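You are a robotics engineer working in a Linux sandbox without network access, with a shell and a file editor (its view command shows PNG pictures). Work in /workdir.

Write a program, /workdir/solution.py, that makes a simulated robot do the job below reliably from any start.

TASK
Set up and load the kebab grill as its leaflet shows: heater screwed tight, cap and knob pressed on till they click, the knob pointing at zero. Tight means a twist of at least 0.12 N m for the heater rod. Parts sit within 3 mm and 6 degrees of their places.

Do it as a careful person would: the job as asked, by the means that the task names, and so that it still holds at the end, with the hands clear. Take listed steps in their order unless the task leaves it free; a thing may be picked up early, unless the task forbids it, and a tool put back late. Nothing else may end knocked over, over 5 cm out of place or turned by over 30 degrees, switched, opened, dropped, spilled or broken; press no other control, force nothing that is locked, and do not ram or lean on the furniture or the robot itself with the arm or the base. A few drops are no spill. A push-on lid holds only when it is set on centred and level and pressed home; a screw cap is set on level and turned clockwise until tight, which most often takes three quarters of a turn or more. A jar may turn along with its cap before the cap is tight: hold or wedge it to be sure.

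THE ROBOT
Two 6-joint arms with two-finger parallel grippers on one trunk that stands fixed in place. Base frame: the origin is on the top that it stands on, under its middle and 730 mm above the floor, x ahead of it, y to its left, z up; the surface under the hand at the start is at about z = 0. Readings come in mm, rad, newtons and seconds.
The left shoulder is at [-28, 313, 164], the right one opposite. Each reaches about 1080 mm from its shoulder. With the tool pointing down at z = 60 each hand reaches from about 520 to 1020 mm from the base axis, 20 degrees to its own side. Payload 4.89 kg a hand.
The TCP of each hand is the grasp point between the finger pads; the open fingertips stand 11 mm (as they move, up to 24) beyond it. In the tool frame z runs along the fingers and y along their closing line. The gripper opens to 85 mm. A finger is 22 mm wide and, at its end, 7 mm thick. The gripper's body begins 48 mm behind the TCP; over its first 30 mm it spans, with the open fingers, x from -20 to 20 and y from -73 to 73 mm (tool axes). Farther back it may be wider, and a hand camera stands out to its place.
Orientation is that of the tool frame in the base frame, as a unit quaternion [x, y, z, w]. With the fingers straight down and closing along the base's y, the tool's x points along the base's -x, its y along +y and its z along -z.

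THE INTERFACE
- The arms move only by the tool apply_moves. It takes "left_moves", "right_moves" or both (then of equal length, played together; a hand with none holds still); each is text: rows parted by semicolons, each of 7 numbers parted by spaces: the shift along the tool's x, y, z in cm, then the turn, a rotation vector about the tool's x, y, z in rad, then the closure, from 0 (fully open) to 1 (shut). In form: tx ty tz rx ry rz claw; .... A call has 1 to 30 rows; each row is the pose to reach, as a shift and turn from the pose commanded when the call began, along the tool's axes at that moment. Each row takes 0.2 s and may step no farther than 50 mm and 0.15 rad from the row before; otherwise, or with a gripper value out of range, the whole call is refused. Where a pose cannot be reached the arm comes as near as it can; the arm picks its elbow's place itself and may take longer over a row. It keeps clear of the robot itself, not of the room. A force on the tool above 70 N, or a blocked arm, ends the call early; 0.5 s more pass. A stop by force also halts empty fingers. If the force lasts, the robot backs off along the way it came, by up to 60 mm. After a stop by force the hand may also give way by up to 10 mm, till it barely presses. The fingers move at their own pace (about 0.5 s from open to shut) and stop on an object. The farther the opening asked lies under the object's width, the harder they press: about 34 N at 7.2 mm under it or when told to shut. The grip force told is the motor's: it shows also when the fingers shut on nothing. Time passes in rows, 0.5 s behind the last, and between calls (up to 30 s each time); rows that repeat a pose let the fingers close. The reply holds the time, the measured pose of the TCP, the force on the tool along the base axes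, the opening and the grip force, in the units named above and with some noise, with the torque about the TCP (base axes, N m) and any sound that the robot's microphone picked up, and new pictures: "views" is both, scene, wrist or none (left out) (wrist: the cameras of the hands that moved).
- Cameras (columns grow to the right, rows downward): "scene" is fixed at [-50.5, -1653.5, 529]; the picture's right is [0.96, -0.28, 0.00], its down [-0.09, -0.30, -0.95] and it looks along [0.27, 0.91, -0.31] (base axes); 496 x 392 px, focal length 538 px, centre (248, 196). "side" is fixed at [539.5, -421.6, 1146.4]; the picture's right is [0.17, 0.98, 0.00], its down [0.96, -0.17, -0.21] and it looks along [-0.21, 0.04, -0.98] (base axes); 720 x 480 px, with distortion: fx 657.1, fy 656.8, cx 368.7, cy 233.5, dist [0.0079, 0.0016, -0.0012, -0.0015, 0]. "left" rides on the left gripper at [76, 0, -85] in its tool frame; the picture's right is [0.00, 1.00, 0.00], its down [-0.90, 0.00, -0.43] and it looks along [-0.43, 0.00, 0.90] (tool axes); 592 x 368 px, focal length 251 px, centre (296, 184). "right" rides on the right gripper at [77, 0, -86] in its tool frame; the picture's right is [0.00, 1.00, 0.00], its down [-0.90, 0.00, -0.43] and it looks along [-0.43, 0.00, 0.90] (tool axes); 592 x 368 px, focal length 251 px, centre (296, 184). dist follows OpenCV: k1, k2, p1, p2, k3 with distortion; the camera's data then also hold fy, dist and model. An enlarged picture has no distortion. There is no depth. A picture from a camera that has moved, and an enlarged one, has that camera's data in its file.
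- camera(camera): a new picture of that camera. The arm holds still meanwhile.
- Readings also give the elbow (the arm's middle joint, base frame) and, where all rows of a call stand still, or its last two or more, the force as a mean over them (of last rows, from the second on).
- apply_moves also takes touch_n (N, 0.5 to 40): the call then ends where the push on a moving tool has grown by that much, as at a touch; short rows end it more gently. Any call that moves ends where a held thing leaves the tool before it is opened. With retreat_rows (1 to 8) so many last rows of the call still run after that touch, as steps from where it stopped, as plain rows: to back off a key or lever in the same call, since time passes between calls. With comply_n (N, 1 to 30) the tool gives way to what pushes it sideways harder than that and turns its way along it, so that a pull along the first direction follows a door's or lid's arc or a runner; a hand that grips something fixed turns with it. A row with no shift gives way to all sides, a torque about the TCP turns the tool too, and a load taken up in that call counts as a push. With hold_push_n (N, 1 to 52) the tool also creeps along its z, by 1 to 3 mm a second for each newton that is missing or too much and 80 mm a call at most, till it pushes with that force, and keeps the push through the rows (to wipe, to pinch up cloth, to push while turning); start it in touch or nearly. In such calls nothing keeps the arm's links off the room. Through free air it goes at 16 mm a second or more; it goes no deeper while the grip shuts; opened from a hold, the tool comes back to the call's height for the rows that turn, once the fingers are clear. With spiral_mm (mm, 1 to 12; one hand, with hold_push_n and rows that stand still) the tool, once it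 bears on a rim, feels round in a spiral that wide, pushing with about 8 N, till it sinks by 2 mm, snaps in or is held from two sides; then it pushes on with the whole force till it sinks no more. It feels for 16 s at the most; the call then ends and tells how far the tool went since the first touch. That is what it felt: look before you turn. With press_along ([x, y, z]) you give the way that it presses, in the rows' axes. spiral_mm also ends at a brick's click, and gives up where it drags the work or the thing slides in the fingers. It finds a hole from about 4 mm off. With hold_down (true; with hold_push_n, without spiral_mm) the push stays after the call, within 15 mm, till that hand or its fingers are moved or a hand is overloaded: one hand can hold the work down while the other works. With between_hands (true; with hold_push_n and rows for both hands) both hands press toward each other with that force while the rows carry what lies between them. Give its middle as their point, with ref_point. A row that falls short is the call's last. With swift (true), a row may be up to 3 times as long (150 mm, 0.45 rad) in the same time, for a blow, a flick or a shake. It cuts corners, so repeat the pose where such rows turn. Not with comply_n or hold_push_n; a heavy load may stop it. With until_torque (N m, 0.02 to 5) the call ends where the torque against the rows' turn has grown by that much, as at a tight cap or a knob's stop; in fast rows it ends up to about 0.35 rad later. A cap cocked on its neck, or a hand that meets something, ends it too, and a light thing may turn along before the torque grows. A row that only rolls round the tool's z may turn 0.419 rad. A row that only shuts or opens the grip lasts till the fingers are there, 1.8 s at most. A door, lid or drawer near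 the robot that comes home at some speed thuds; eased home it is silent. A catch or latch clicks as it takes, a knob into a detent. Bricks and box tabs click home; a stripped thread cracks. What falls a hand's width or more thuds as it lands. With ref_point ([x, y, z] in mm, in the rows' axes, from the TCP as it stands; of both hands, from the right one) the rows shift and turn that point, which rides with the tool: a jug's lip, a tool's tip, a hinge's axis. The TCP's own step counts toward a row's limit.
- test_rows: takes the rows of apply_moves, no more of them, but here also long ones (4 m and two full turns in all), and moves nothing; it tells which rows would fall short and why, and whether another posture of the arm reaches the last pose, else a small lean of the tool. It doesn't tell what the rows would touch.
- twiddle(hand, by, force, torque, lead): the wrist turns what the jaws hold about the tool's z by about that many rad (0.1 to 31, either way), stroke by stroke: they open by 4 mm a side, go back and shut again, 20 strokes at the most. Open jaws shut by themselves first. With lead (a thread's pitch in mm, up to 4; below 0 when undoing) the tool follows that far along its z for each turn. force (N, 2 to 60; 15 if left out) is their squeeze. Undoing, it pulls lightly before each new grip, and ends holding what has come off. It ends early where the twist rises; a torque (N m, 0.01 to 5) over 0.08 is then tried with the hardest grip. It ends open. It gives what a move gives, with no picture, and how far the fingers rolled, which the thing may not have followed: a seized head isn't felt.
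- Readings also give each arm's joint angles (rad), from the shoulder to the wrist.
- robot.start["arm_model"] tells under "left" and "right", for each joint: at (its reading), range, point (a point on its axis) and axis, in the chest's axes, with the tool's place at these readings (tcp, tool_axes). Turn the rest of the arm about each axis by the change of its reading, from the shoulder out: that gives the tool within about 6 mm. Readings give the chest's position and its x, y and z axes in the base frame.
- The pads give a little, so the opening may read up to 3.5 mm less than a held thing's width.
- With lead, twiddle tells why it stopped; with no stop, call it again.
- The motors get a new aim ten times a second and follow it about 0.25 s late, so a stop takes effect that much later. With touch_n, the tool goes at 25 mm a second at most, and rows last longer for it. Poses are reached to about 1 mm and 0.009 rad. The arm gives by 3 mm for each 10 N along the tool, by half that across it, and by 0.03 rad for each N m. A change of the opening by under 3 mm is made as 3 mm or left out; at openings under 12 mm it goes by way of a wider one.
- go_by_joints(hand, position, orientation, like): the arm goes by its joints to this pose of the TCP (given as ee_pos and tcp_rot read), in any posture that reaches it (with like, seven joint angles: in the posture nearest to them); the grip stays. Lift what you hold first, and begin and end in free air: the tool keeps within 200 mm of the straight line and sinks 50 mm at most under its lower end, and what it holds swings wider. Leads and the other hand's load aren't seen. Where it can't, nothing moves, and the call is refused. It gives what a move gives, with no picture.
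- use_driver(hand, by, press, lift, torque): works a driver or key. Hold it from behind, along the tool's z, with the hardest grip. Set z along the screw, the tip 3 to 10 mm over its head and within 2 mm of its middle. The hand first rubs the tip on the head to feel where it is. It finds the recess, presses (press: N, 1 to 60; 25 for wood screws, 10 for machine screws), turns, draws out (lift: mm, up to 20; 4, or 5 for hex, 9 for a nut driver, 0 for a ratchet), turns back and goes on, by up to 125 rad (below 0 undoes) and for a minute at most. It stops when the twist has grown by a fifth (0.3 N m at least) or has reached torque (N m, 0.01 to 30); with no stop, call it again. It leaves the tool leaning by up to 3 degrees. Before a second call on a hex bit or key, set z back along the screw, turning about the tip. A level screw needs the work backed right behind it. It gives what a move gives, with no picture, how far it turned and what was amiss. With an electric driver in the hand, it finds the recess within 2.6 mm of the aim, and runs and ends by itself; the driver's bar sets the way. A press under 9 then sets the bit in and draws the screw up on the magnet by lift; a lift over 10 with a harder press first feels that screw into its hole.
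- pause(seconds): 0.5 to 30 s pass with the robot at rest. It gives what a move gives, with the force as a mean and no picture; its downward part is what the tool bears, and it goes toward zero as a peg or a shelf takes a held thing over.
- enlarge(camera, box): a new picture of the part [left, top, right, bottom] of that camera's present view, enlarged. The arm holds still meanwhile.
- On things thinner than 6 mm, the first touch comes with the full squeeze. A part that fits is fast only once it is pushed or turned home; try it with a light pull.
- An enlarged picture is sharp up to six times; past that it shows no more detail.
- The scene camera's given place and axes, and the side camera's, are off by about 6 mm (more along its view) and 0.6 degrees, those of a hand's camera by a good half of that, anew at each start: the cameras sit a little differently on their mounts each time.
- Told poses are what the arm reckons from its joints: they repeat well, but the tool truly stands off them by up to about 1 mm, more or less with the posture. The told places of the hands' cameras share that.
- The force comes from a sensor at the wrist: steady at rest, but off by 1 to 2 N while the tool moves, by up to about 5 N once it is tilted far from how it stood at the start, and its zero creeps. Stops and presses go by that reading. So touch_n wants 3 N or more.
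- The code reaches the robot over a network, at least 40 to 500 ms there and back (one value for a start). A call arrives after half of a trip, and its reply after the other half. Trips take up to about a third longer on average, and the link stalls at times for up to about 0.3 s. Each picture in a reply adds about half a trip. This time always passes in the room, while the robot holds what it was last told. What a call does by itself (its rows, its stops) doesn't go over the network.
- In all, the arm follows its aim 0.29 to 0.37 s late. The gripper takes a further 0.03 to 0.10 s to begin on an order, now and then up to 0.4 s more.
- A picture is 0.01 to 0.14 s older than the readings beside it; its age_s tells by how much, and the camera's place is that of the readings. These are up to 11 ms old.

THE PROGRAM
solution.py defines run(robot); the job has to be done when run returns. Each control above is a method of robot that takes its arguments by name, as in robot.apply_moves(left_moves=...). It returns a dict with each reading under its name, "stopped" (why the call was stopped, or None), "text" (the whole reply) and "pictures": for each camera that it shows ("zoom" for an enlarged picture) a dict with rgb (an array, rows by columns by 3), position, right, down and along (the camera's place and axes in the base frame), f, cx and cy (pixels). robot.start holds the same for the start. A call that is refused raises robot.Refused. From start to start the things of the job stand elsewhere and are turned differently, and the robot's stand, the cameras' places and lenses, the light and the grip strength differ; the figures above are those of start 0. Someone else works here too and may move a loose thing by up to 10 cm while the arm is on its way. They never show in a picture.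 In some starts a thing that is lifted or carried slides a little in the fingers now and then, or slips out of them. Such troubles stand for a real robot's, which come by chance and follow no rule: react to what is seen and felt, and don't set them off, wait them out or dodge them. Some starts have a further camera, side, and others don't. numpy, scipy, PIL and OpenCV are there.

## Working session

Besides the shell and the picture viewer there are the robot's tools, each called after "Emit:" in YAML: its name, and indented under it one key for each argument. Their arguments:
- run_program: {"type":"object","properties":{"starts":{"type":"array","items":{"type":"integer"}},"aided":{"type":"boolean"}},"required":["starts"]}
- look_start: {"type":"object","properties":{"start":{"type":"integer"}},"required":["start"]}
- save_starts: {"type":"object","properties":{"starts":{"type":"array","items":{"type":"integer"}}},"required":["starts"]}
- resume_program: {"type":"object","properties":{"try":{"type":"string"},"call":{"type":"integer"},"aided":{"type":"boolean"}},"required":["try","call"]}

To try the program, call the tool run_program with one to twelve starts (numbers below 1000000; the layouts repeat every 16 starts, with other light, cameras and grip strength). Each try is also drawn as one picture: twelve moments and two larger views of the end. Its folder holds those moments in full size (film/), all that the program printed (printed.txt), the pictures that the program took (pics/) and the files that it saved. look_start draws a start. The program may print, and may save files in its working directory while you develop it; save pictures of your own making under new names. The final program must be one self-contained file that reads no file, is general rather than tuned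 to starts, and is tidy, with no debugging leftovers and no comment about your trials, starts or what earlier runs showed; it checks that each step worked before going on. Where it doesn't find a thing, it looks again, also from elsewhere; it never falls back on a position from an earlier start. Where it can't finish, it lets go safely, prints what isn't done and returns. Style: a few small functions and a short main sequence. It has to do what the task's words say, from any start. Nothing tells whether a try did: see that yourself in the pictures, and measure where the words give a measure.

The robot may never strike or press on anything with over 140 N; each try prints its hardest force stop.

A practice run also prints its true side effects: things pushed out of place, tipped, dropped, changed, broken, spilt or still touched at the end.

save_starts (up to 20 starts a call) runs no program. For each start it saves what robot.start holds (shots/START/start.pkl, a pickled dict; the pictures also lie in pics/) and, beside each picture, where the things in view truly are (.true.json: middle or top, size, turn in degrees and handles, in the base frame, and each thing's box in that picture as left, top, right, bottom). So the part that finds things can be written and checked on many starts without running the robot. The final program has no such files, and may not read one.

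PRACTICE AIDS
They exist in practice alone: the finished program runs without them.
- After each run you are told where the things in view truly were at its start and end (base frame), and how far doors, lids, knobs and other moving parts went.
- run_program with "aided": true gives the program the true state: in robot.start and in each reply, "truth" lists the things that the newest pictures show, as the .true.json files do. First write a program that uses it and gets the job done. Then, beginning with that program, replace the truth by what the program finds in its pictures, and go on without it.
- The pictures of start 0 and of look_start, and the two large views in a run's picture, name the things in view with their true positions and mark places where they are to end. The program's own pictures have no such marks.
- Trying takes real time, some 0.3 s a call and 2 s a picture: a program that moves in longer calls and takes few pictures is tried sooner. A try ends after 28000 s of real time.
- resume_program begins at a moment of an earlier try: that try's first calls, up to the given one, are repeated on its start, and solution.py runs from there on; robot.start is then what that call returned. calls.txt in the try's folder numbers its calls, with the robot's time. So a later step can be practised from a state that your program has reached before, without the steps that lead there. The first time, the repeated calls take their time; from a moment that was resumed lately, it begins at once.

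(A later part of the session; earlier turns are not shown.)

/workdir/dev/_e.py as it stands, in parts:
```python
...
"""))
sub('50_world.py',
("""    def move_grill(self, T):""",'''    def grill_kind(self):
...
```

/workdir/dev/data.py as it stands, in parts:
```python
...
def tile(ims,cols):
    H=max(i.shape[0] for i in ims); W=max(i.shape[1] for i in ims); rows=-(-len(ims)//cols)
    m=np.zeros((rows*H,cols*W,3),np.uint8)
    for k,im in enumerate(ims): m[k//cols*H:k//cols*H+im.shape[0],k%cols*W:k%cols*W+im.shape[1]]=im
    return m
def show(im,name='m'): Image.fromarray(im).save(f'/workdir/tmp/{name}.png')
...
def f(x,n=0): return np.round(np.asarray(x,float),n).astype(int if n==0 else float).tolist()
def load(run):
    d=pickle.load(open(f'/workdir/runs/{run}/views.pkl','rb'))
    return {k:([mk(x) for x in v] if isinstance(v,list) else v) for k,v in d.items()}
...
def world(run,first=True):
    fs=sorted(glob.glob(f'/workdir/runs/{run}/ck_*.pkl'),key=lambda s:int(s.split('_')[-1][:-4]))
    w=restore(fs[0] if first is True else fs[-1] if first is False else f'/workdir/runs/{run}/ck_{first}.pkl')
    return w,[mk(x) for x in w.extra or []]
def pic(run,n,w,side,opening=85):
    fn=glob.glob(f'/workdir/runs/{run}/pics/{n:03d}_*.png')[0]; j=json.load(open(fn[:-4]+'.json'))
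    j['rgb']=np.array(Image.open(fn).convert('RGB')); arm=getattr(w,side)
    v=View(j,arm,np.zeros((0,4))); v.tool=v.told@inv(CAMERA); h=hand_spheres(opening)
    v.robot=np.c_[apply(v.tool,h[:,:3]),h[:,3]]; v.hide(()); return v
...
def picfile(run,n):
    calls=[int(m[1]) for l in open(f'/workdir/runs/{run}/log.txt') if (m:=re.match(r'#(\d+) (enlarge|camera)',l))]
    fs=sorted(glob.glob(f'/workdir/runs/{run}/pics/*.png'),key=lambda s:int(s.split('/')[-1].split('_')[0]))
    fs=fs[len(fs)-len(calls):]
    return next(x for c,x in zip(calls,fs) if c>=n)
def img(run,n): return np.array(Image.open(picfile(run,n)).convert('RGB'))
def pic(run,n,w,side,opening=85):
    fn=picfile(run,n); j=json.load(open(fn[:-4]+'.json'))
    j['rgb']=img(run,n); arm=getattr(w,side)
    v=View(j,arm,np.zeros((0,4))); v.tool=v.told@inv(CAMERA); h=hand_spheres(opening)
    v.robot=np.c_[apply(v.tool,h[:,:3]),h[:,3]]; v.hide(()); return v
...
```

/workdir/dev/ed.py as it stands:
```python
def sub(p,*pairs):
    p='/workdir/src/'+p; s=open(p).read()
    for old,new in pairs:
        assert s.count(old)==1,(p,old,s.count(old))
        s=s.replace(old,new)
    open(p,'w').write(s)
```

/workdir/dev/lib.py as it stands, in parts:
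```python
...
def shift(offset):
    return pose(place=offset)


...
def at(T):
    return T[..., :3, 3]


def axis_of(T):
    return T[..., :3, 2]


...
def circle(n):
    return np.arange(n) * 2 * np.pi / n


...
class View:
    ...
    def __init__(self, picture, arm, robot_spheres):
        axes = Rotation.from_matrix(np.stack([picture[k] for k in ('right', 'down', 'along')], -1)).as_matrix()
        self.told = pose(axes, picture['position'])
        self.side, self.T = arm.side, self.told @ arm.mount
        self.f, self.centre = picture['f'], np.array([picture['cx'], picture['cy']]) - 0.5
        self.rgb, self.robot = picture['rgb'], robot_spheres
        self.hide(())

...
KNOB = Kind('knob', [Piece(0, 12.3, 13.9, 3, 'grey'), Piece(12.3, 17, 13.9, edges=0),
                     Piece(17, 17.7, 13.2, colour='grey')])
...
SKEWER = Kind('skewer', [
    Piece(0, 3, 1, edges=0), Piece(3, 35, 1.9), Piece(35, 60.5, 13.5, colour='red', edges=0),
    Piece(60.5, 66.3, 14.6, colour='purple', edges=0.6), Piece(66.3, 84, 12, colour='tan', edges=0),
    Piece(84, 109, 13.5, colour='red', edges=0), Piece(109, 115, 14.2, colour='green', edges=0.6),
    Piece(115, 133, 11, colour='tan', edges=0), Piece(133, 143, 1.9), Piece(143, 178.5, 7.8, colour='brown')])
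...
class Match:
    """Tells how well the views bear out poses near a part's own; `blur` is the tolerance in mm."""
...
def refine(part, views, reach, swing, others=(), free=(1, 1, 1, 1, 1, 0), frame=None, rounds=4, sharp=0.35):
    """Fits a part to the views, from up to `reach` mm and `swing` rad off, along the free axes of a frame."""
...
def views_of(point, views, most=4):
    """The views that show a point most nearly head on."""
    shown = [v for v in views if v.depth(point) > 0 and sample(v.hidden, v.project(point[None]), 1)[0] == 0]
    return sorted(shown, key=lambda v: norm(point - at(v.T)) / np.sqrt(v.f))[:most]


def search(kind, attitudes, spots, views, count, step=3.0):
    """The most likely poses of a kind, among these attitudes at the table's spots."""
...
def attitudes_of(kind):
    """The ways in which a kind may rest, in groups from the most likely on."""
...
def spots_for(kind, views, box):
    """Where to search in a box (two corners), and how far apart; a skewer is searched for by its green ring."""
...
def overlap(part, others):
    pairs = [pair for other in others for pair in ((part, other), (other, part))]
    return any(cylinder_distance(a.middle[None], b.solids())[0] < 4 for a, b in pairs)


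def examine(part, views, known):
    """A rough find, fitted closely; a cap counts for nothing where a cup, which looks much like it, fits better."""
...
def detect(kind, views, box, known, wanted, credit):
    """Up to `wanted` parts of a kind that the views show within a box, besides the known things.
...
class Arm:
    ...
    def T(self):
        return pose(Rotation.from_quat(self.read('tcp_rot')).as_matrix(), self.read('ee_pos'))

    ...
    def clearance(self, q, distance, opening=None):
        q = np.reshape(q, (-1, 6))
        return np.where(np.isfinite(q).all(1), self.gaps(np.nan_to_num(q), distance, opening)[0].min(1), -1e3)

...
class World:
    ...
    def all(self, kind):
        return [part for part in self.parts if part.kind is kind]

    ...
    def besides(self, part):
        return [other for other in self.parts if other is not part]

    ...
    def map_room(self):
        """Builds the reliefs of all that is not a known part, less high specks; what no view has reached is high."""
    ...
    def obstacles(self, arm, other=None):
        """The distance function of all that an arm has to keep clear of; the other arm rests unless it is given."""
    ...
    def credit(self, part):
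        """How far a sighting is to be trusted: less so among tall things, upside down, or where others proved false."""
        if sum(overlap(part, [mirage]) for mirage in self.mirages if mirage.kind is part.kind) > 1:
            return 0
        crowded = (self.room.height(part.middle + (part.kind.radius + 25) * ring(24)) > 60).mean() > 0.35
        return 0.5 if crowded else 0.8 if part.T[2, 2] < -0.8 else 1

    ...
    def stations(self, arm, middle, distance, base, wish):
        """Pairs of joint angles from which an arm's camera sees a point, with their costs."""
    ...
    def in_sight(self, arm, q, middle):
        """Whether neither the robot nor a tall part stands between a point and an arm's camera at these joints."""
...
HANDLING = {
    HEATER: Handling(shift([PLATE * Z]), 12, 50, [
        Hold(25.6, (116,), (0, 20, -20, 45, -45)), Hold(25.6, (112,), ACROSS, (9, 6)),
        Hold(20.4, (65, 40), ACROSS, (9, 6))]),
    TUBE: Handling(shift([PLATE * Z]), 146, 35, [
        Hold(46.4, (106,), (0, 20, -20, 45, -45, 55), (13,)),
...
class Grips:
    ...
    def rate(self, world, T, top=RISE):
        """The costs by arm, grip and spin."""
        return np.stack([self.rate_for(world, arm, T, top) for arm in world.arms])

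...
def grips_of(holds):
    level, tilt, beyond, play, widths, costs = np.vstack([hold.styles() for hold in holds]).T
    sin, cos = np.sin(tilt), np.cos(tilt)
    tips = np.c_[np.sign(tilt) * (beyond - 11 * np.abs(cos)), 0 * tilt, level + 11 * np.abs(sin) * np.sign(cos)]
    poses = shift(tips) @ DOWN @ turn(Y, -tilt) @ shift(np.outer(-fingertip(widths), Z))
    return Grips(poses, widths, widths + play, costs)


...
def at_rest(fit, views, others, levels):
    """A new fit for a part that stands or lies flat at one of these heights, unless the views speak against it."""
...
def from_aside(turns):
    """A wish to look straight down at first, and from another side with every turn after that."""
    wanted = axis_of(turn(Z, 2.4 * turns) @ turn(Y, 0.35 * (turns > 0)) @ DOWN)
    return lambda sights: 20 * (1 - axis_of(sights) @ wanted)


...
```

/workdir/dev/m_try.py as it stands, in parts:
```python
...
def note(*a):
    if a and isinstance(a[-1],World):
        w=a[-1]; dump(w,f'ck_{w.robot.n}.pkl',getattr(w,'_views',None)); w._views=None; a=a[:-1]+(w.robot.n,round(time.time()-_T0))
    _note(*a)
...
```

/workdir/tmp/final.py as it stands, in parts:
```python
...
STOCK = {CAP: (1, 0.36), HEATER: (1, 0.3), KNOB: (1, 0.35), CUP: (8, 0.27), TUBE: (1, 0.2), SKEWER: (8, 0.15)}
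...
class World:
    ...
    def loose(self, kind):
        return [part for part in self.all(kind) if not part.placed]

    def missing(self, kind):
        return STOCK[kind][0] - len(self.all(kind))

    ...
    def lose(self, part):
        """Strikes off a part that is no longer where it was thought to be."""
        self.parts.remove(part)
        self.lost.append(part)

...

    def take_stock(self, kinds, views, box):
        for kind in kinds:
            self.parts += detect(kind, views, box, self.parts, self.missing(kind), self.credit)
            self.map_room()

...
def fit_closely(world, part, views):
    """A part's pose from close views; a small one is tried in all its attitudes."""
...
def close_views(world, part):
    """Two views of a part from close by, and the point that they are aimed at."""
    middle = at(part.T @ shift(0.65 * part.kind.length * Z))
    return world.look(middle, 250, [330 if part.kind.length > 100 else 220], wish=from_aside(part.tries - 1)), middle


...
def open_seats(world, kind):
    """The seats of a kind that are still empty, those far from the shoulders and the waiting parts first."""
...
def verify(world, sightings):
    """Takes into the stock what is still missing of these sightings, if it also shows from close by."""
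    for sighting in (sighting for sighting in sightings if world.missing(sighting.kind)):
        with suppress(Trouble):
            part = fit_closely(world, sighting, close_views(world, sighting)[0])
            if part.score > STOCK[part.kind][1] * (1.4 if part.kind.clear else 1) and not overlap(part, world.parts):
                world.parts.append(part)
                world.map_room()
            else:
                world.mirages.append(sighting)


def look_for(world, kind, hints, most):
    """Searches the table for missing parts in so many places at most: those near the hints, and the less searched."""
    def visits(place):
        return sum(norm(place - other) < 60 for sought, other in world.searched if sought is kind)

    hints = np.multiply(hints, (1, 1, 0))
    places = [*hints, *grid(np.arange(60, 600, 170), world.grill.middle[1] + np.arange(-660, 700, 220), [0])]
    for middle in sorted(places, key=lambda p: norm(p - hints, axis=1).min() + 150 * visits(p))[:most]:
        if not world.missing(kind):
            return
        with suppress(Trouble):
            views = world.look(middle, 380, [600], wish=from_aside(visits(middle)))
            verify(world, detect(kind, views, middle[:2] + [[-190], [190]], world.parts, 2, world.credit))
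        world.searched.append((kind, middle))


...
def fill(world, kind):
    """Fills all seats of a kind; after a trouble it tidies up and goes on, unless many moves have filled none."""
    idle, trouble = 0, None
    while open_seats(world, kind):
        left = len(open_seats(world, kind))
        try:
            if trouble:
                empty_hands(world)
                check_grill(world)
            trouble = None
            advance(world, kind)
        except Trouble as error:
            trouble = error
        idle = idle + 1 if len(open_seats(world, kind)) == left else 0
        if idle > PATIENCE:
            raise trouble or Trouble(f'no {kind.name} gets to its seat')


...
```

```bash
cd /workdir; cat src/30_see.py
```

```text
# ---------------------------------------------------------------- the parts, and how they look

# Middle and spread of log(red / green), log(blue / green) and log(brightest channel).
COLOURS = {'green': ((-0.55, -0.65, 4.8), (0.3, 0.4, 1.0)), 'purple': ((0.45, 0.33, 5.0), (0.3, 0.2, 1.0)),
           'red': ((0.72, -0.08, 4.8), (0.33, 0.25, 1.0)), 'tan': ((0.16, -0.2, 5.2), (0.15, 0.17, 0.6)),
           'brown': ((0.32, -0.2, 4.7), (0.15, 0.18, 0.6)), 'dark': ((0.0, 0.05, 3.9), (0.17, 0.2, 0.75)),
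           'white': ((0.02, -0.03, 5.45), (0.12, 0.16, 0.5)), 'grey': ((-0.07, 0.11, 5.3), (0.16, 0.19, 0.9)),
           'glass': ((-0.06, 0.0, 5.1), (0.18, 0.2, 0.8)), 'steel': ((-0.02, 0.04, 5.35), (0.14, 0.17, 0.8))}


@dataclass
class Piece:
    """A hollow cylinder along a part's z; `edges` weighs its outline."""
    low: float
    high: float
    outer: float
    inner: float = 0
    colour: str = None
    edges: float = 1
    x: float = 0
    y: float = 0


class Kind:
    """A sort of part; a plain one is known by little more than its outline."""

    def __init__(self, name, pieces, clear=False, plain=False):
        self.name, self.pieces, self.clear, self.plain = name, pieces, clear, plain
        self.table = np.array([(p.x, p.y, p.low, p.high, p.outer, p.inner) for p in pieces])
        self.length, self.radius = self.table[:, 3].max(), self.table[:, 4].max()
        self.middle = shift(self.length / 2 * Z)

    def hides(self, points, eye):
        """Which points lie behind this part as seen from the eye, all in the part's frame."""
        low, high, outer, inner = self.table[:, 2:].T + np.array([[0.3], [-0.3], [-0.3], [0.3]])
        way = (eye - points)[:, None] + 1e-6
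        start = points[:, None, :2] - self.table[:, :2]
        ends = np.clip(np.sort([(z - points[:, 2:]) / way[..., 2] for z in (low, high)], 0), 0, 1)
        nearest = np.clip(-dot(start, way[..., :2]) / dot(way[..., :2], way[..., :2]), *ends)
        radii = [norm(start + t[..., None] * way[..., :2], axis=-1) for t in (nearest, *ends)]
        return ((ends[1] > ends[0]) & (radii[0] < outer) & (np.maximum(*radii[1:]) > inner)).any(1) & (not self.clear)

    def marks(self, eye, density):
        """What the eye should see, as rows of a point, an edge's direction there, a weight and a colour's number.

        Edges have numbers below 0. Seen from aside, a plain part has one for each rim and side, as all have to show.
        """
        rows, aside = [], abs(unit(eye - at(self.middle))[2]) < 0.7
        groups = -1 - np.arange(4) * (self.plain and aside)
        faint = 0.3 if self.clear and not aside else 1

        def add(piece, radius, angle, z, along, weight, number):
            radius, angle, z = (a.ravel() for a in np.broadcast_arrays(radius, angle, z))
            c, s, one = np.cos(angle), np.sin(angle), np.ones(len(z))
            way = (0 * one, 0 * one, one) if along else (-s, c, 0 * one)
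            rows.append(np.stack([piece.x + radius * c, piece.y + radius * s, z, *way, weight * one, number * one], 1))

        for p in self.pieces:
            facing = np.arctan2(eye[1] - p.y, eye[0] - p.x)
            grazing = np.arccos(min(1, p.outer / (np.hypot(eye[0] - p.x, eye[1] - p.y) + 1e-6)))
            count = int((p.high - p.low) * density / 3) + 1
            heights = (p.low + (p.high - p.low) * (np.arange(count) + 0.5) / count)[:, None]
            for radius, (z, weight, group) in product((p.outer, p.inner), zip((p.high, p.low), (1, faint), groups)):
                if radius and p.edges:
                    angles = circle(int(7 * density * np.sqrt(radius))) + facing
                    add(p, radius, angles, z, False, p.edges * weight, group)
            for angle, group in zip((facing - grazing, facing + grazing), groups[2:]):
                if p.edges and grazing > 0.5:
                    add(p, p.outer, angle, heights, True, p.edges * min(1, grazing) * faint, group)
            if p.colour:
                number = list(COLOURS).index(p.colour)
                add(p, p.inner + (p.outer - p.inner) * 0.6, circle(8), np.array([[p.low], [p.high]]), False, 1, number)
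                if grazing > 0.7 and abs(unit(eye - p.high * Z)[2]) < 0.85:
                    add(p, p.outer, facing + np.array([-0.5, 0, 0.5]), heights, False, 1, number)
        rows = np.vstack(rows)
        return rows[~self.hides(rows[:, :3], eye)]


PLATE, PEG_TOP, SHAFT_OUT = 50, 76, 142
PEGS = 74 * ring(16)[1::2]
GRILL = Kind('grill', [Piece(0, 48, 108, colour='red'), Piece(48, PLATE, 105.5, colour='grey'),
                       Piece(PLATE, 61.5, 19.5, 9.6), Piece(0, 32, 37, colour='dark', edges=0, x=-SHAFT_OUT),
                       Piece(32, 41.3, 3, x=-SHAFT_OUT)]
             + [Piece(0, 32, 12, edges=0, x=x - SHAFT_OUT, y=y) for x, y in grid([-26, 26], [-26, 26])]
             + [Piece(PLATE, PEG_TOP, 7.5, 5, x=x, y=y) for x, y, _ in PEGS])
HEATER = Kind('heater', [Piece(0, 16, 9, edges=0), Piece(16, 27.3, 13.6, colour='white'), Piece(27.3, 112, 10.2),
                         Piece(112, 135.2, 12.8, colour='white'), Piece(135.2, 146, 3.9)])
TUBE = Kind('tube', [Piece(0, 136, 23.2, 20.8, 'glass')], clear=True, plain=True)
CAP = Kind('cap', [Piece(0, 4.5, 20, edges=0), Piece(4.5, 6, 25.7, 11.1, 'grey'), Piece(6, 23, 11.1, colour='dark')])
CUP = Kind('cup', [Piece(0, 1, 26, 9.3, 'grey', edges=0), Piece(1, 17.5, 26, 24.7), Piece(1, 12, 9.3, 8.2)])
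CAP_LEVEL = 184
READY_GRILL = Kind('grill with cap and cups', GRILL.pieces + [
    replace(piece, low=piece.low + z, high=piece.high + z, x=x, y=y)
    for kind, places in ((CAP, [CAP_LEVEL * Z]), (CUP, PEGS + PLATE * Z))
    for x, y, z in places for piece in kind.pieces])
KNOB = Kind('knob', [Piece(0, 12.3, 13.9, 3, 'grey'), Piece(12.3, 17, 13.9, edges=0),
                     Piece(17, 17.7, 13.2, colour='grey')])
LYING_KNOB = Kind('knob on its side', [Piece(0, 17.4, 13.8, colour='steel', edges=6)], plain=True)
SKEWER = Kind('skewer', [
    Piece(0, 3, 1, edges=0), Piece(3, 35, 1.9), Piece(35, 60.5, 13.5, colour='red', edges=0),
    Piece(60.5, 66.3, 14.6, colour='purple', edges=0.6), Piece(66.3, 84, 12, colour='tan', edges=0),
    Piece(84, 109, 13.5, colour='red', edges=0), Piece(109, 115, 14.2, colour='green', edges=0.6),
    Piece(115, 133, 11, colour='tan', edges=0), Piece(133, 143, 1.9), Piece(143, 178.5, 7.8, colour='brown')])


@dataclass(eq=False)
class Part:
    """A thing on the table or in a hand; `score` tells how well the pictures bore its pose out."""
    kind: Kind
    T: np.ndarray
    score: float = 0
    placed: bool = False
    tries: int = 0
    clicked_on: bool = False

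    @property
    def middle(self):
        return at(self.T @ self.kind.middle)

    @property
    def upright(self):
        return self.T[2, 2] > 0.8

    def solids(self):
        t = self.kind.table
        return np.c_[apply(self.T, t[:, :3]), apply(self.T, t[:, [0, 1, 3]]), t[:, 4]]

    def outline(self):
        """Points around the part's two ends."""
        side = self.kind.radius * X + np.outer([0, self.kind.length], Z)
        return apply(self.T @ turn(Z, circle(8)), side).reshape(-1, 3)

    def spheres(self):
        """Spheres (x, y, z, radius) that about cover the part."""
        length, radius = self.kind.length, min(self.kind.radius, self.kind.length / 2)
        around = (self.kind.radius - radius) * ring(8)
        heights = np.linspace(0.8 * radius, length - 0.8 * radius, int(length / radius * 0.8))
        centres = np.unique((around + np.outer(heights, Z)[:, None]).reshape(-1, 3), axis=0)
        return np.c_[apply(self.T, centres), np.full(len(centres), radius + 1)]


@lru_cache(96)
def layer(view, number, blur):
    """A view's likeness to a colour, or for number -1 its edges as vectors of twice their angle; last, its validity."""
    if blur:
        return cv2.GaussianBlur(layer(view, number, 0), (0, 0), blur)
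    logs = np.log(cv2.GaussianBlur(view.rgb.astype(np.float32), (0, 0), 0.8) + 8)
    if number < 0:
        gx, gy = (cv2.Scharr(logs, -1, *order) / 32 for order in ((1, 0), (0, 1)))
        doubled = np.stack([dot(gx, gx) - dot(gy, gy), 2 * dot(gx, gy)], -1) / 3
        size = norm(doubled, axis=-1, keepdims=True) ** 0.5 + 1e-6
        image = doubled / (size * (size + 0.04))
    else:
        middle, spread = np.float32(list(COLOURS.values())[number])
        shade = np.dstack([logs[..., ::2] - logs[..., 1:2], np.maximum.reduce(cv2.split(logs))])
        image = np.exp(-((shade - middle) / spread) ** 2 @ np.float32([0.5] * 3))
    return np.dstack([image, np.ones_like(view.hidden)]) * (1 - view.hidden[..., None])


class Match:
    """Tells how well the views bear out poses near a part's own; `blur` is the tolerance in mm."""

    def __init__(self, part, views, blur, others=(), density=1.0):
        self.terms, self.density, self.lines = [], density, [np.zeros((1, 6))]
        kind = LYING_KNOB if part.kind is KNOB and abs(part.T[2, 2]) < 0.6 else part.kind
        for view in (v for v in views if v.depth(part.middle) > 20):
            marks = kind.marks(apply(inv(part.T), at(view.T)[None])[0], density)
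            for other in others:
                if segment_distance(other.middle[None], part.middle, at(view.T))[0] < 150:
                    local = apply(inv(other.T), np.vstack([apply(part.T, marks[:, :3]), at(view.T)]))
                    marks = marks[~other.kind.hides(local[:-1], local[-1])]
            points, ways = apply(part.T, marks[:, :3]), marks[:, 3:6] @ part.T[:3, :3].T
            self.lines.append(np.c_[points, unit(np.cross(ways, points - at(view.T)))][marks[:, 7] < 0])
            sigma = 1.5 ** round(np.log(max(blur * view.f / view.depth(part.middle), 0.6)) / np.log(1.5))
            u, v = unit(view.project(points + ways) - view.project(points)).T
            doubled = np.c_[v * v - u * u, -2 * u * v] * np.sqrt(1 + sigma ** 2 / 4)
            for number in np.unique(marks[:, 7]).astype(int):
                k = marks[:, 7] == number
                gains = doubled[k] if number < 0 else 1
                self.terms.append((view, layer(view, max(number, -1), sigma), number, marks[k], gains))

    def __call__(self, poses):
        sums = {}
        for view, image, number, marks, gains in self.terms:
            values = sample(image, view.project(apply(poses, marks[:, :3])))
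            sums[number] = sums.get(number, 0) + np.stack([dot(values[..., :-1], gains), values[..., -1]]) @ marks[:, 6]
        means = {number: s[0] / (s[1] + (20 if number < 0 else 2) * self.density) for number, s in sums.items()}
        edges = [np.logaddexp(0, 40 * mean) / 40 for number, mean in means.items() if number < 0]
        colours = [mean for number, mean in means.items() if number >= 0] or [0.5]
        return np.prod(edges, 0) ** (1 / len(edges)) * (0.3 + np.mean(colours, 0)) if edges else np.zeros(len(poses))

    def stiffness(self, frame):
        """How far the edges move in the views, squared, for small shifts and turns along a frame's axes."""
        lines = np.vstack(self.lines)
        across = lines[:, 3:] @ frame[:3, :3]
        moves = np.c_[across, np.cross(apply(inv(frame), lines[:, :3]), across)]
        return moves.T @ moves / len(moves)


def refine(part, views, reach, swing, others=(), free=(1, 1, 1, 1, 1, 0), frame=None, rounds=4, sharp=0.35):
    """Fits a part to the views, from up to `reach` mm and `swing` rad off, along the free axes of a frame."""
    frame = part.T @ part.kind.middle if frame is None else frame
    scale, mean = np.multiply(free, [reach] * 3 + [swing] * 3), np.zeros(6)

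    def poses(steps):
        return frame @ shift(steps[..., :3] * scale[:3]) @ turn(steps[..., 3:] * scale[3:]) @ inv(frame) @ part.T

    for k, blur in enumerate(np.geomspace(max(reach / 3, 0.6), sharp, rounds)):
        match = Match(Part(part.kind, poses(mean)), views, blur, others)
        stiffness = match.stiffness(frame) * np.outer(scale, scale) / (blur * (1 if k else 2)) ** 2
        spread = np.linalg.cholesky(inv(stiffness + 2 * np.eye(6)))
        for _ in range(4):
            steps = np.vstack([mean, mean + rng.normal(size=(80 if k else 160, 6)) @ spread.T])
            best = steps[np.argsort(0.003 * dot(steps, steps) - match(poses(steps)))[:10]]
            spread = np.linalg.cholesky(0.5 * (best - mean).T @ (best - mean) / len(best) + 0.3 * spread @ spread.T)
            mean = best.mean(0)
    fitted = Part(part.kind, poses(mean))
    fitted.score = Match(fitted, views, sharp, others)(fitted.T[None])[0]
    return fitted


def views_of(point, views, most=4):
    """The views that show a point most nearly head on."""
    shown = [v for v in views if v.depth(point) > 0 and sample(v.hidden, v.project(point[None]), 1)[0] == 0]
    return sorted(shown, key=lambda v: norm(point - at(v.T)) / np.sqrt(v.f))[:most]


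def search(kind, attitudes, spots, views, count, step=3.0):
    """The most likely poses of a kind, among these attitudes at the table's spots."""
    found = []
    tiles = np.floor(spots[:, :2] / 90)
    for tile in np.unique(tiles, axis=0):
        places = spots[(tiles == tile).all(1)]
        near = views_of(places.mean(0) + at(attitudes[0] @ kind.middle) * Z, views, 4)
        for attitude in attitudes if len(near) >= min(len(views), 2) else ():
            poses = shift(places) @ attitude
            scores = Match(Part(kind, shift(places.mean(0)) @ attitude), near, step * 0.55, density=0.5)(poses)
            found += [Part(kind, poses[k], scores[k]) for k in np.argsort(-scores)[:12]]
    return distinct(found, max(kind.radius, 15))[:count]


def distinct(parts, gap):
    """The best of each group of parts that lie within a gap of each other."""
    kept, middles = [], np.zeros((0, 3))
    for part in sorted(parts, key=lambda p: -p.score):
        if (norm(middles - part.middle, axis=1) > gap).all():
            kept, middles = kept + [part], np.vstack([middles, part.middle])
    return kept


def mount_error(views, grill):
    """How a hand's camera sits on its mount, from where its views show the grill's pegs."""
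    marks = PEGS + PEG_TOP * Z
    fits = [refine(grill, [view], 12, 0.04, free=np.ones(6), rounds=7) for view in views]
    seen = [(view, apply(inv(view.T) @ fit.T, marks)) for view, fit in zip(views, fits) if fit.score > 0.25]
    if len(seen) < 4:
        raise Trouble('the grill did not show well enough to calibrate on')

    def misses(p):
        pegs = apply(grill.T @ shift(p[6:8] @ [X, Y]) @ turn(Z, p[8] / 100), marks)
        cameras = [view.told @ shift(p[:3]) @ turn(p[3:6] / 600) for view, _ in seen]
        sights = [unit(apply(inv(camera), pegs)) - unit(local) for camera, (_, local) in zip(cameras, seen)]
        return np.r_[300 * np.ravel(sights), p[:6] / 8]

    p = least_squares(misses, np.zeros(9), loss='soft_l1', f_scale=0.5).x
    return shift(p[:3]) @ turn(p[3:6] / 600)
```

```bash
cd /workdir/dev; cat > _a.py <<'E'
from data import *
run='063_start166'
ims=[]
for n in (682,695,1490,1502,1647,1676):
    fn=picfile(run,n); j=json.load(open(fn[:-4]+'.json')); im=img(run,n).copy()
    R=np.array([j['right'],j['down'],j['along']]); l=R@(np.array([494,-67,15])-j['position']); u=(np.array([j['cx'],j['cy']])+j['f']*l[:2]/l[2]).astype(int)
    cv2.circle(im,tuple(map(int,u)),40,(0,255,255),1); cv2.putText(im,str(n),(4,14),0,0.5,(255,255,0),1); ims.append(im); print(im.shape)
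show(tile(ims,2))
E
python3 _a.py
```

```text
(368, 592, 3)
(368, 592, 3)
(368, 592, 3)
(368, 592, 3)
(368, 592, 3)
(368, 592, 3)
```

View /workdir/tmp/m.png

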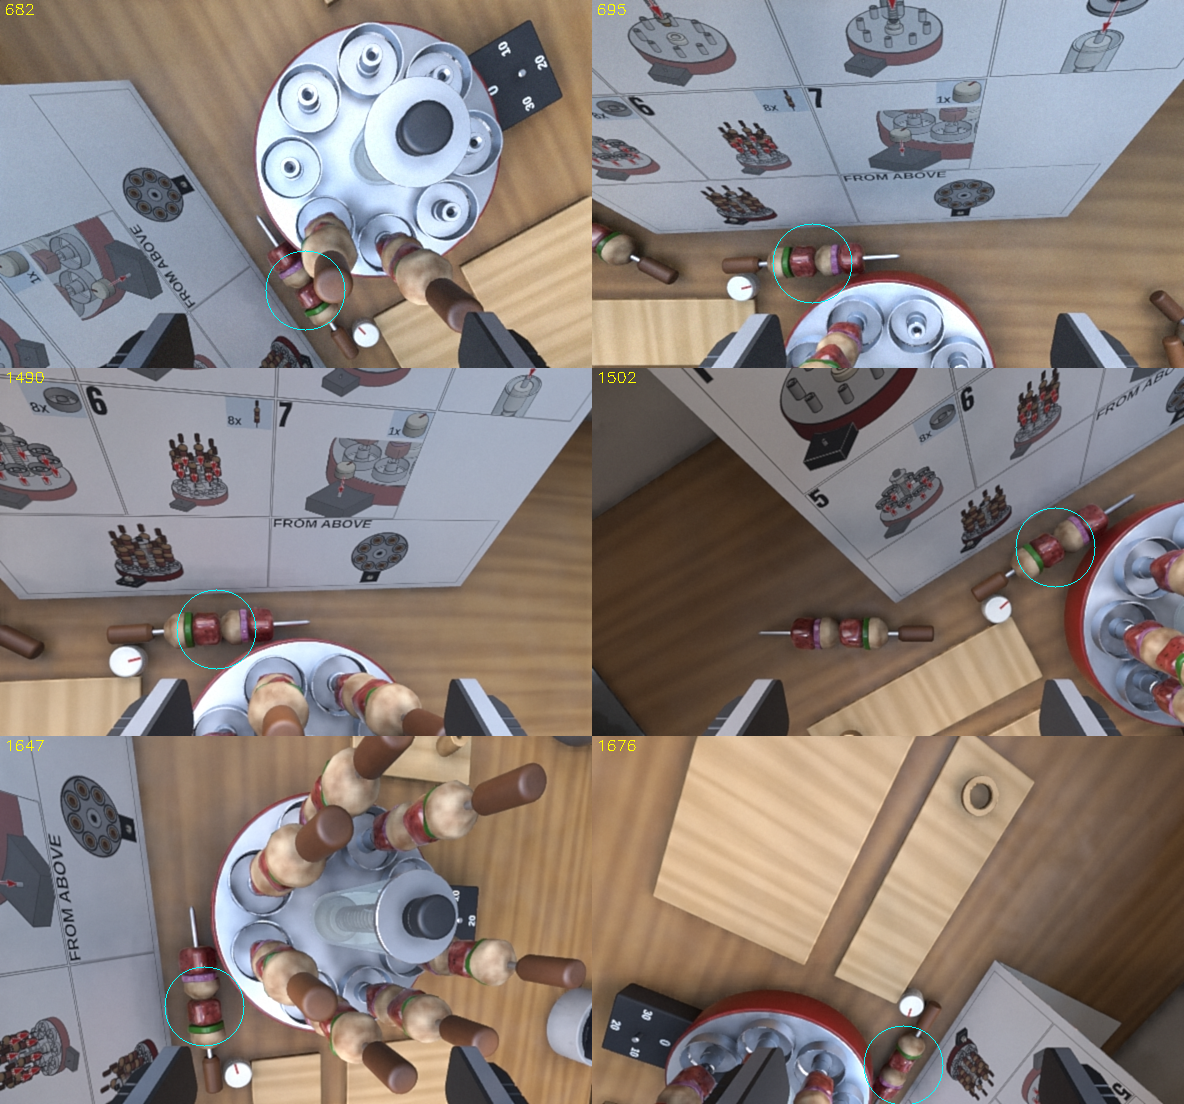

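```bash
cd /workdir/dev; ls ../runs/063_start166/ | grep ck_ | tr '\n' ' '; sed -n '/^def pic(run,n,w,side/,$p' data.py | tail -22; sed -n '1858,1866p' ../runs/063_start166/log.txt | cut -c1-120
```

```text
ck_1129.pkl ck_1245.pkl ck_130.pkl ck_1358.pkl ck_1482.pkl ck_1622.pkl ck_179.pkl ck_1851.pkl ck_2088.pkl ck_218.pkl ck_2302.pkl ck_2539.pkl ck_257.pkl ck_2774.pkl ck_288.pkl ck_3000.pkl ck_319.pkl ck_3216.pkl ck_3435.pkl ck_350.pkl ck_3684.pkl ck_381.pkl ck_3907.pkl ck_412.pkl ck_4137.pkl ck_4367.pkl ck_443.pkl ck_4593.pkl ck_472.pkl ck_503.pkl ck_561.pkl ck_622.pkl ck_670.pkl ck_828.pkl ck_94.pkl ck_981.pkl def pic(run,n,w,side,opening=85):
    fn=glob.glob(f'/workdir/runs/{run}/pics/{n:03d}_*.png')[0]; j=json.load(open(fn[:-4]+'.json'))
    j['rgb']=np.array(Image.open(fn).convert('RGB')); arm=getattr(w,side)
    v=View(j,arm,np.zeros((0,4))); v.tool=v.told@inv(CAMERA); h=hand_spheres(opening)
    v.robot=np.c_[apply(v.tool,h[:,:3]),h[:,3]]; v.hide(()); return v
import re
def picfile(run,n):
    calls=[int(m[1]) for l in open(f'/workdir/runs/{run}/log.txt') if (m:=re.match(r'#(\d+) (enlarge|camera)',l))]
    fs=sorted(glob.glob(f'/workdir/runs/{run}/pics/*.png'),key=lambda s:int(s.split('/')[-1].split('_')[0]))
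    fs=fs[len(fs)-len(calls):]
    return next(x for c,x in zip(calls,fs) if c>=n)
def img(run,n): return np.array(Image.open(picfile(run,n)).convert('RGB'))
def pic(run,n,w,side,opening=85):
    fn=picfile(run,n); j=json.load(open(fn[:-4]+'.json'))
    j['rgb']=img(run,n); arm=getattr(w,side)
    v=View(j,arm,np.zeros((0,4))); v.tool=v.told@inv(CAMERA); h=hand_spheres(opening)
    v.robot=np.c_[apply(v.tool,h[:,:3]),h[:,3]]; v.hide(()); return v
def before(run,n):
    ns=sorted(int(s.split('_')[-1][:-4]) for s in glob.glob(f'/workdir/runs/{run}/ck_*.pkl'))
    return world(run,max(k for k in ns if k<n))[0]
def qat(run,n):
    l=next(l for l in open(f'/workdir/runs/{run}/log.txt') if l.startswith(f'#{n} ')); return np.array(eval(re.search(r' q=(\[[^]]*\])',l)[1]))
#1483 apply_moves right  rows=20 last=[-17.94 -5.38 4.99 -0.36 1.08 -1.64 0.65] t=3831.7 p=[457.5, -56.6, 356.1] q=[0.69
#1484 apply_moves right  rows=6 last=[-4.91 -2.37 9.60 -0.00 -0.00 -0.00 0.65] t=3834.1 p=[459.1, -57.4, 245.9] q=[0.69,
#1485 apply_moves right  rows=1 last=[0.00 0.00 0.00 0.00 0.00 0.00 0.00] t=3835.8 p=[459.1, -57.4, 246.1] q=[0.69, 0.07
#1486 pause  {'seconds': 0.5} | 
#1487 enlarge right {'box': [114, 11, 512, 259]} | 
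#1488 apply_moves right  rows=4 last=[-0.08 5.92 0.01 0.00 -0.00 0.00 0.00] t=3839.8 p=[456.6, -114.9, 258.8] q=[0.59, -
#1489 pause  {'seconds': 0.5} | 
#1490 enlarge right {'box': [76, 11, 475, 258]} | 
look_for skewer [570.0, -145.24, 0.0]
```

```bash
cd /workdir/dev; cat > _a.py <<'E'
from data import *
import lib
run='063_start166'
for ck,ns,side,mid in((1482,(1487,1490),'right',(570,-145,0)),(1622,(1644,1647),'right',(400,-144,0))):
    w=world(run,ck)[0]; mid=np.array(mid,float)
    views=[pic(run,n,w,side) for n in ns]
    for cr in (w.credit,lambda p:1):
        found=detect(SKEWER,views,mid[:2]+[[-190],[190]],w.parts,2,cr)
        print(ck,[(f(p.middle),round(p.score,2),w.credit(p)) for p in found])
    print('mirages',[(m.kind.name,f(m.middle)) for m in w.mirages])
    p=found[0]; middle=at(p.T@shift(0.65*p.kind.length*Z))
    opts=[(c+more/30,a,q,more) for a in w.arms for more in(0,70,160) for c,a,q in w.stations(a,middle,250+more,60,from_aside(-1))]
    cl={a:w.obstacles(a) for a in w.arms}
    s=np.array([w.in_sight(a,q,middle) for _,a,q,_ in opts]); c=np.array([a.clearance(q,cl[a],85).min()>12 for _,a,q,_ in opts])
    print(len(opts),s.sum(),c.sum(),(s&c).sum())
    print('grips',grips_of(HANDLING[SKEWER].holds).rate(w,p.T).min((1,2)))
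    print(w.room.heights[75:90,135:150].astype(int))
E
python3 _a.py
```

```text
1482 []
1482 []
mirages [('skewer', [283, -570, 46]), ('skewer', [386, -478, 38]), ('skewer', [279, -582, 7]), ('skewer', [285, -572, 46]), ('skewer', [248, -559, 55]), ('skewer', [184, 22, 24]), ('skewer', [174, -25, 38]), ('skewer', [329, -461, 12]), ('skewer', [404, -496, 49]), ('skewer', [378, -486, 38]), ('skewer', [238, -588, 28])]Traceback (most recent call last):
  File "/workdir/dev/_a.py", line 11, in <module>
    p=found[0]; middle=at(p.T@shift(0.65*p.kind.length*Z))
      ~~~~~^^^
IndexError: list index out of range
```

```bash
cd /workdir/dev; cat > _a.py <<'E'
from data import *
run='063_start166'
for ck,ns,side,mid in((1482,(1487,1490),'right',(570,-145,0)),(1622,(1644,1647),'right',(400,-144,0))):
    w=world(run,ck)[0]; mid=np.array(mid,float)
    views=[pic(run,n,w,side) for n in ns]
    print([(p.kind.name,f(p.middle),p.placed) for p in w.parts if p.kind in(SKEWER,KNOB)])
    spots,step=spots_for(SKEWER,views,mid[:2]+[[-190],[190]]); print(len(spots),f(spots[:8]))
    if len(spots):
        r=search(SKEWER,attitudes_of(SKEWER)[0],spots,views,100,step)
        for p in r[:4]:
            e=examine(p,views,w.parts); print(f(p.middle),round(p.score,2),[(o.kind.name,f(o.middle)) for o in w.parts if overlap(p,[o])],f(e.middle),round(e.score,2),w.credit(e),overlap(e,w.parts))
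E
python3 _a.py
```

```text
[('knob', [485, 5, 14], False), ('skewer', [306, -116, 139], True), ('skewer', [520, 154, 17], False), ('skewer', [443, -118, 139], True), ('skewer', [347, -76, 139], True), ('skewer', [403, -77, 139], True), ('skewer', [401, -214, 139], True), ('skewer', [442, -175, 139], True)]
34 [[479, -47, 15], [479, -47, 35], [479, -44, 15], [482, -47, 35], [482, -44, 15], [485, -47, 35], [485, -47, 55], [485, -44, 15]]
[494, -67, 15] 0.24 [('knob', [485, 5, 14])] [494, -67, 15] 0.36 1 True
[494, -67, 35] 0.19 [] [493, -68, 17] 0.37 1 True
[509, -65, 27] 0.12 [] [494, -67, 16] 0.36 1 True
[509, -65, 7] 0.12 [] [494, -67, 15] 0.34 1 True
[('knob', [485, 5, 14], False), ('skewer', [307, -115, 139], True), ('skewer', [346, -212, 139], True), ('skewer', [443, -117, 139], True), ('skewer', [347, -75, 139], True), ('skewer', [404, -76, 139], True), ('skewer', [402, -213, 139], True), ('skewer', [443, -173, 139], True)]
53 [[480, -43, 15], [483, -49, 35], [483, -43, 15], [486, -55, 55], [486, -49, 35], [486, -46, 35], [486, -43, 15], [486, -40, 15]]
[498, -66, 15] 0.23 [] [494, -66, 8] 0.29 1 True
[498, -72, 35] 0.22 [] [495, -69, 20] 0.31 1 True
[498, -78, 55] 0.16 [] [495, -70, 22] 0.31 1 True
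[513, -74, 35] 0.11 [] [495, -69, 20] 0.31 1 True
```

```bash
cd /workdir/dev; cat > _a.py <<'E'
from data import *
run='063_start166'
w=world(run,1482)[0]; mid=np.array([570,-145,0.]); views=[pic(run,n,w,'right') for n in (1487,1490)]
knob=w.all(KNOB)[0]; k=refine(knob,views,16,0.01,free=(1,1,0,0,0,0),rounds=6); print('knob',f(k.middle),k.score)
p=detect(SKEWER,views,mid[:2]+[[-190],[190]],w.besides(knob),2,w.credit)[0]
p=at_rest(p,views,[],[0]); print(f(p.middle),axis_of(p.T))
for ck in (670,1622):
    w=world(run,ck)[0]; w.all(KNOB)[0].T=k.T; w.parts.append(p); w.map_room()
    middle=at(p.T@shift(0.65*p.kind.length*Z))
    opts=[(c+more/30,a,q,more) for a in w.arms for more in(0,70,160) for c,a,q in w.stations(a,middle,250+more,60,from_aside(-1))]
    cl={a:w.obstacles(a) for a in w.arms}
    s=np.array([w.in_sight(a,q,middle) for _,a,q,_ in opts]); c=np.array([a.clearance(q,cl[a],85).min()>12 for _,a,q,_ in opts])
    print(ck,len(opts),s.sum(),c.sum(),(s&c).sum())
    g=grips_of(HANDLING[SKEWER].holds); r=g.rate(w,p.T); print('grips',r.min((1,2)),np.isfinite(r).sum())
    w.parts.remove(w.all(KNOB)[0]); r=g.rate(w,p.T); print('without knob',r.min((1,2)),np.isfinite(r).sum())
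print(w.room.heights[76:92,138:156].astype(int))
E
python3 _a.py
```

```text
knob [467, 8, 10] 0.6698547258815186
[494, -67, 15] [-0.05  1.    0.  ]
670 985 857 402 354
grips [7.86  inf] 11
without knob [2.55 3.09] 44
1622 985 837 371 329
grips [inf inf] 0
without knob [inf inf] 0
[[ -1  -1  -1  -1  -1  -1  -1  -1  -1  -1  -1  -1  -1  -1  -1  -1  -1  -1]
 [ -1  -1  -1  -1  -1  -1  -1  -1  -1  -1  -1  -1  -1  -1  -1  -1  -1  -1]
 [ -1  -1  -1  -1  -1  -1  -1  -1  -1  -1  -1  -1  -1  -1  -1  -1  -1  -1]
 [ -1  -1  -1  -1  -1  -1  -1  -1  -1  -1  -1  -1  -1  -1  -1  -1  -1  -1]
 [ -1  -1  -1  -1  -1  -1  -1  -1  -1  -1  -1  -1  -1  -1  -1  -1  -1  -1]
 [ -1  -1  -1  -1  -1  -1  -1  -1  -1  -1  -1  -1  -1  -1  -1  -1  -1  -1]
 [ -1  -1  -1  -1  -1  -1  -1  -1  -1  -1  -1  -1  -1  -1  -1  -1  -1  -1]
 [ -1  -1  -1  -1  -1  -1  -1  -1  -1  -1  -1  -1  -1  -1  -1  -1  -1  -1]
 [ 23  23  -1  -1  -1  -1  -1  31  38  -1  -1  40  40  37  35  -1  -1  32]
 [ 45  51  51  51  -1  -1  -1  39  55  56  57  57  56  56  53  33  68  68]
 [ 71  79  82  84  86  86  83  83  80  74  74  72  72  79  79  81  81  82]
 [ 84  85  85  84  86  88  89  89  86  84  86  86  87  90  91  91  92  93]
 [ 97  97  85  95 103 103 105 105 103  84  86  86  87 106 106 109 111 112]
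 [114 114 102 108 119 122 122 122 112  -1  -1  -1  -1 126 127 129 129 128]
 [135 143 144 144 133 134 134 133 112  -1  -1 143 144 144 133 140 141 141]
 [150 153 153 154 154 134 135 135  -1  -1 300 143 144 144 145 157 158 158]]
```

```bash
cd /workdir/dev; cp -r ../src ../tmp/src_0120; cat > _a.py <<'E'
from ed import sub
sub('50_world.py',("""    def take_stock(self, kinds, views, box):""","""    def rivals(self, kind, views):
        \"\"\"The parts that rule out a sighting of a kind in their place; loose ones of other kinds must still show.\"\"\"
        return [part for part in self.parts if part.placed or part.kind is kind
                or refine(part, views, 4, 0.03, self.besides(part)).score > 0.8 * STOCK[part.kind][1]]

    def take_stock(self, kinds, views, box):"""))
sub('80_steps.py',("""    \"\"\"Takes into the stock what is still missing of these sightings, if it also shows from close by.\"\"\"
    for sighting in (sighting for sighting in sightings if world.missing(sighting.kind)):
        with suppress(Trouble):
            part = fit_closely(world, sighting, close_views(world, sighting)[0])
            note('inspect?', part.kind.name, at(sighting.T), sighting.score, at(part.T), part.score)
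            if part.score > STOCK[part.kind][1] * (1.4 if part.kind.clear else 1) and not overlap(part, world.parts):
                world.parts.append(part)
                world.map_room()
            else:
                world.mirages.append(sighting)
""","""    \"\"\"Takes in the missing parts that also show from close by, and strikes off what was thought to be there.\"\"\"
    for sighting in (sighting for sighting in sightings if world.missing(sighting.kind)):
        with suppress(Trouble):
            kind, views = sighting.kind, close_views(world, sighting)[0]
            part = fit_closely(world, sighting, views)
            note('inspect?', part.kind.name, at(sighting.T), sighting.score, at(part.T), part.score)
            if part.score < STOCK[kind][1] * (1.4 if kind.clear else 1) or overlap(part, world.rivals(kind, views)):
                world.mirages.append(sighting)
                continue
            for other in [other for other in world.parts if overlap(part, [other])]:
                world.lose(other)
            world.parts.append(part)
            world.map_room()
"""),
("""            verify(world, detect(kind, views, middle[:2] + [[-190], [190]], world.parts, 2, world.credit))
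""","""            box = middle[:2] + [[-190], [190]]
            verify(world, detect(kind, views, box, world.rivals(kind, views), 2, world.credit))
"""),
("idle = idle + 1 if len(open_seats(world, kind)) == left else 0","idle = 0 if len(open_seats(world, kind)) < left else idle + (1 if world.loose(kind) else 4)"))
E
python3 _a.py; python3 final.py; ./go.sh 063_start166 670; cat m_try.py; cat > _a.py <<'E'
from data import *
run='063_start166'
for ck,ns,side,mid in((670,(679,682),'left',(450,-162,0)),(670,(692,695),'left',(570,-145,0)),(1482,(1487,1490),'right',(570,-145,0)),(1622,(1644,1647),'right',(400,-144,0))):
    w=world(run,ck)[0]; mid=np.array(mid,float)
    views=[pic(run,n,w,side) for n in ns]; t=time.time()
    known=w.rivals(SKEWER,views); print([p.kind.name for p in w.parts if all(p is not k for k in known)],round(time.time()-t,2), round(refine(w.all(KNOB)[0],views,4,0.03).score,2))
    print(ck,[(f(p.middle),round(p.score,2)) for p in detect(SKEWER,views,mid[:2]+[[-190],[190]],known,2,w.credit)])
E
python3 _a.py
```

```text
2050 lines

import time,os,traceback
_run,_note,_survey,_T0=run,note,survey,time.time()
def note(*a):
    if a and isinstance(a[-1],World):
        w=a[-1]; dump(w,f'ck_{w.robot.n}.pkl',getattr(w,'_views',None)); w._views=None; a=a[:-1]+(w.robot.n,round(time.time()-_T0))
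    _note(*a)
def survey(w,yaws):
    if RESUME:
        w.__dict__.update(restore(RESUME,w.robot).__dict__)
        for a in w.arms: a.world=w
    else:
        views=_survey(w,yaws)
        for v in views: v.cache={}
        w._views=[v.__dict__ for v in views]
        return views
_find_tube=find_tube
def find_tube(w,views):
    if not RESUME: _find_tube(w,views)
_get_ready=get_ready
def get_ready(w): survey(w,None) if RESUME else _get_ready(w)
def run(robot):
    r=Logged(robot)
    if RESUME: r.start={**r.start,'pictures':{}}
    try: _run(r)
    except Exception: note(traceback.format_exc()); print(traceback.format_exc()[-300:])
    print(r.n,sum(l.startswith('!!') for l in open('log.txt')))

[] 0.11 0.68
670 []
[] 0.11 0.57
670 []
[] 0.1 0.69
1482 []
[] 0.12 0.6
1622 []
```

```bash
cd /workdir/dev; cat > _a.py <<'E'
from data import *
run='063_start166'
for ck in (94,503,670): print(ck,[(f(p.middle),f(axis_of(p.T),2),round(p.score,2)) for p in world(run,ck)[0].all(KNOB)])
for ck,ns,side,mid in((670,(679,682),'left',(450,-162,0)),(670,(692,695),'left',(570,-145,0)),(1482,(1487,1490),'right',(570,-145,0))):
    w=world(run,ck)[0]; views=[pic(run,n,w,side) for n in ns]; k=w.all(KNOB)[0]
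    for reach in (1.5,2,4):
        r=refine(k,views,reach,0.03); print(reach,f(r.middle),round(r.score,2),end='; ')
    print(Match(k,views,1.0)(k.T[None]))
E
python3 _a.py
```

```text
94 [([485, 5, 14], [-0.2, 0.01, 0.98], np.float64(0.75))]
503 [([485, 5, 14], [-0.2, 0.01, 0.98], np.float64(0.75))]
670 [([485, 5, 14], [-0.2, 0.01, 0.98], np.float64(0.75))]
1.5 [482, 6, 14] 0.02; 2 [477, 9, 15] 0.1; 4 [467, 8, 11] 0.68; [0.]
1.5 [485, 6, 14] 0.01; 2 [485, 6, 15] 0.01; 4 [467, 6, 13] 0.57; [0.01]
1.5 [482, 5, 15] 0.03; 2 [477, 8, 15] 0.09; 4 [466, 8, 12] 0.69; [0.01]
```

```bash
cd /workdir/dev; sed -i 's/or refine(part, views, 4, 0.03, self.besides(part)).score/or refine(part, views, 2, 0.03, self.besides(part)).score/' ../src/50_world.py; ./go.sh 063_start166 670; cat > _a.py <<'E'
from data import *
run='063_start166'
for ck,ns,side,mid in((670,(679,682),'left',(450,-162,0)),(670,(692,695),'left',(570,-145,0)),(1482,(1487,1490),'right',(570,-145,0)),(1622,(1644,1647),'right',(400,-144,0))):
    w=world(run,ck)[0]; mid=np.array(mid,float)
    views=[pic(run,n,w,side) for n in ns]; t=time.time()
    known=w.rivals(SKEWER,views); print([p.kind.name for p in w.parts if all(p is not k for k in known)],round(time.time()-t,2))
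    print(ck,[(f(p.middle),round(p.score,2)) for p in detect(SKEWER,views,mid[:2]+[[-190],[190]],known,2,w.credit)])
for run in ('063_start163','063_start164','062_start158','062_start200'):
    w,vs=world(run)
    print(run,[(p.kind.name[:2],round(refine(p,views_of(p.middle,vs,2),2,0.03,w.besides(p)).score/STOCK[p.kind][1],1).item()) for p in w.parts[1:]])
E
python3 _a.py
```

```text
['knob'] 0.1
670 [([493, -70, 24], np.float64(0.28))]
['knob'] 0.09
670 [([495, -69, 21], np.float64(0.34))]
['knob'] 0.11
1482 [([493, -68, 17], np.float64(0.4))]
['knob'] 0.11
1622 [([495, -69, 19], np.float64(0.34))]
063_start163 [('ca', 1.9), ('he', 1.9), ('kn', 1.9), ('cu', 2.8), ('cu', 2.7), ('cu', 2.8), ('cu', 2.4), ('cu', 2.4), ('cu', 2.5), ('cu', 2.3), ('cu', 2.3), ('sk', 2.4), ('sk', 2.6), ('sk', 2.2), ('sk', 2.1), ('sk', 2.4), ('sk', 2.0), ('sk', 2.2), ('sk', 1.9), ('tu', 1.5)]
063_start164 [('ca', 1.8), ('he', 2.2), ('kn', 2.1), ('cu', 2.6), ('cu', 2.9), ('cu', 2.4), ('cu', 2.5), ('cu', 2.4), ('cu', 2.4), ('cu', 2.2), ('cu', 1.6), ('sk', 2.3), ('sk', 2.2), ('sk', 1.3), ('sk', 2.0), ('sk', 2.0), ('sk', 1.9), ('sk', 2.0), ('sk', 2.0), ('tu', 2.0)]
062_start158 [('ca', 2.0), ('he', 1.5), ('kn', 1.8), ('cu', 2.7), ('cu', 2.7), ('cu', 2.7), ('cu', 2.7), ('cu', 2.6), ('cu', 2.6), ('cu', 2.8), ('cu', 2.4), ('sk', 1.4), ('sk', 1.8), ('sk', 1.9), ('sk', 1.7), ('sk', 2.1), ('sk', 1.6), ('sk', 1.6), ('sk', 1.2), ('tu', 1.6)]
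062_start200 [('ca', 2.3), ('he', 2.2), ('kn', 2.2), ('cu', 2.9), ('cu', 2.8), ('cu', 2.5), ('cu', 2.5), ('cu', 2.4), ('cu', 2.4), ('cu', 2.4), ('cu', 2.3), ('sk', 2.1), ('sk', 2.3), ('sk', 2.3), ('sk', 2.2), ('sk', 2.1), ('sk', 2.0), ('sk', 2.0), ('sk', 2.0), ('tu', 1.7)]
```

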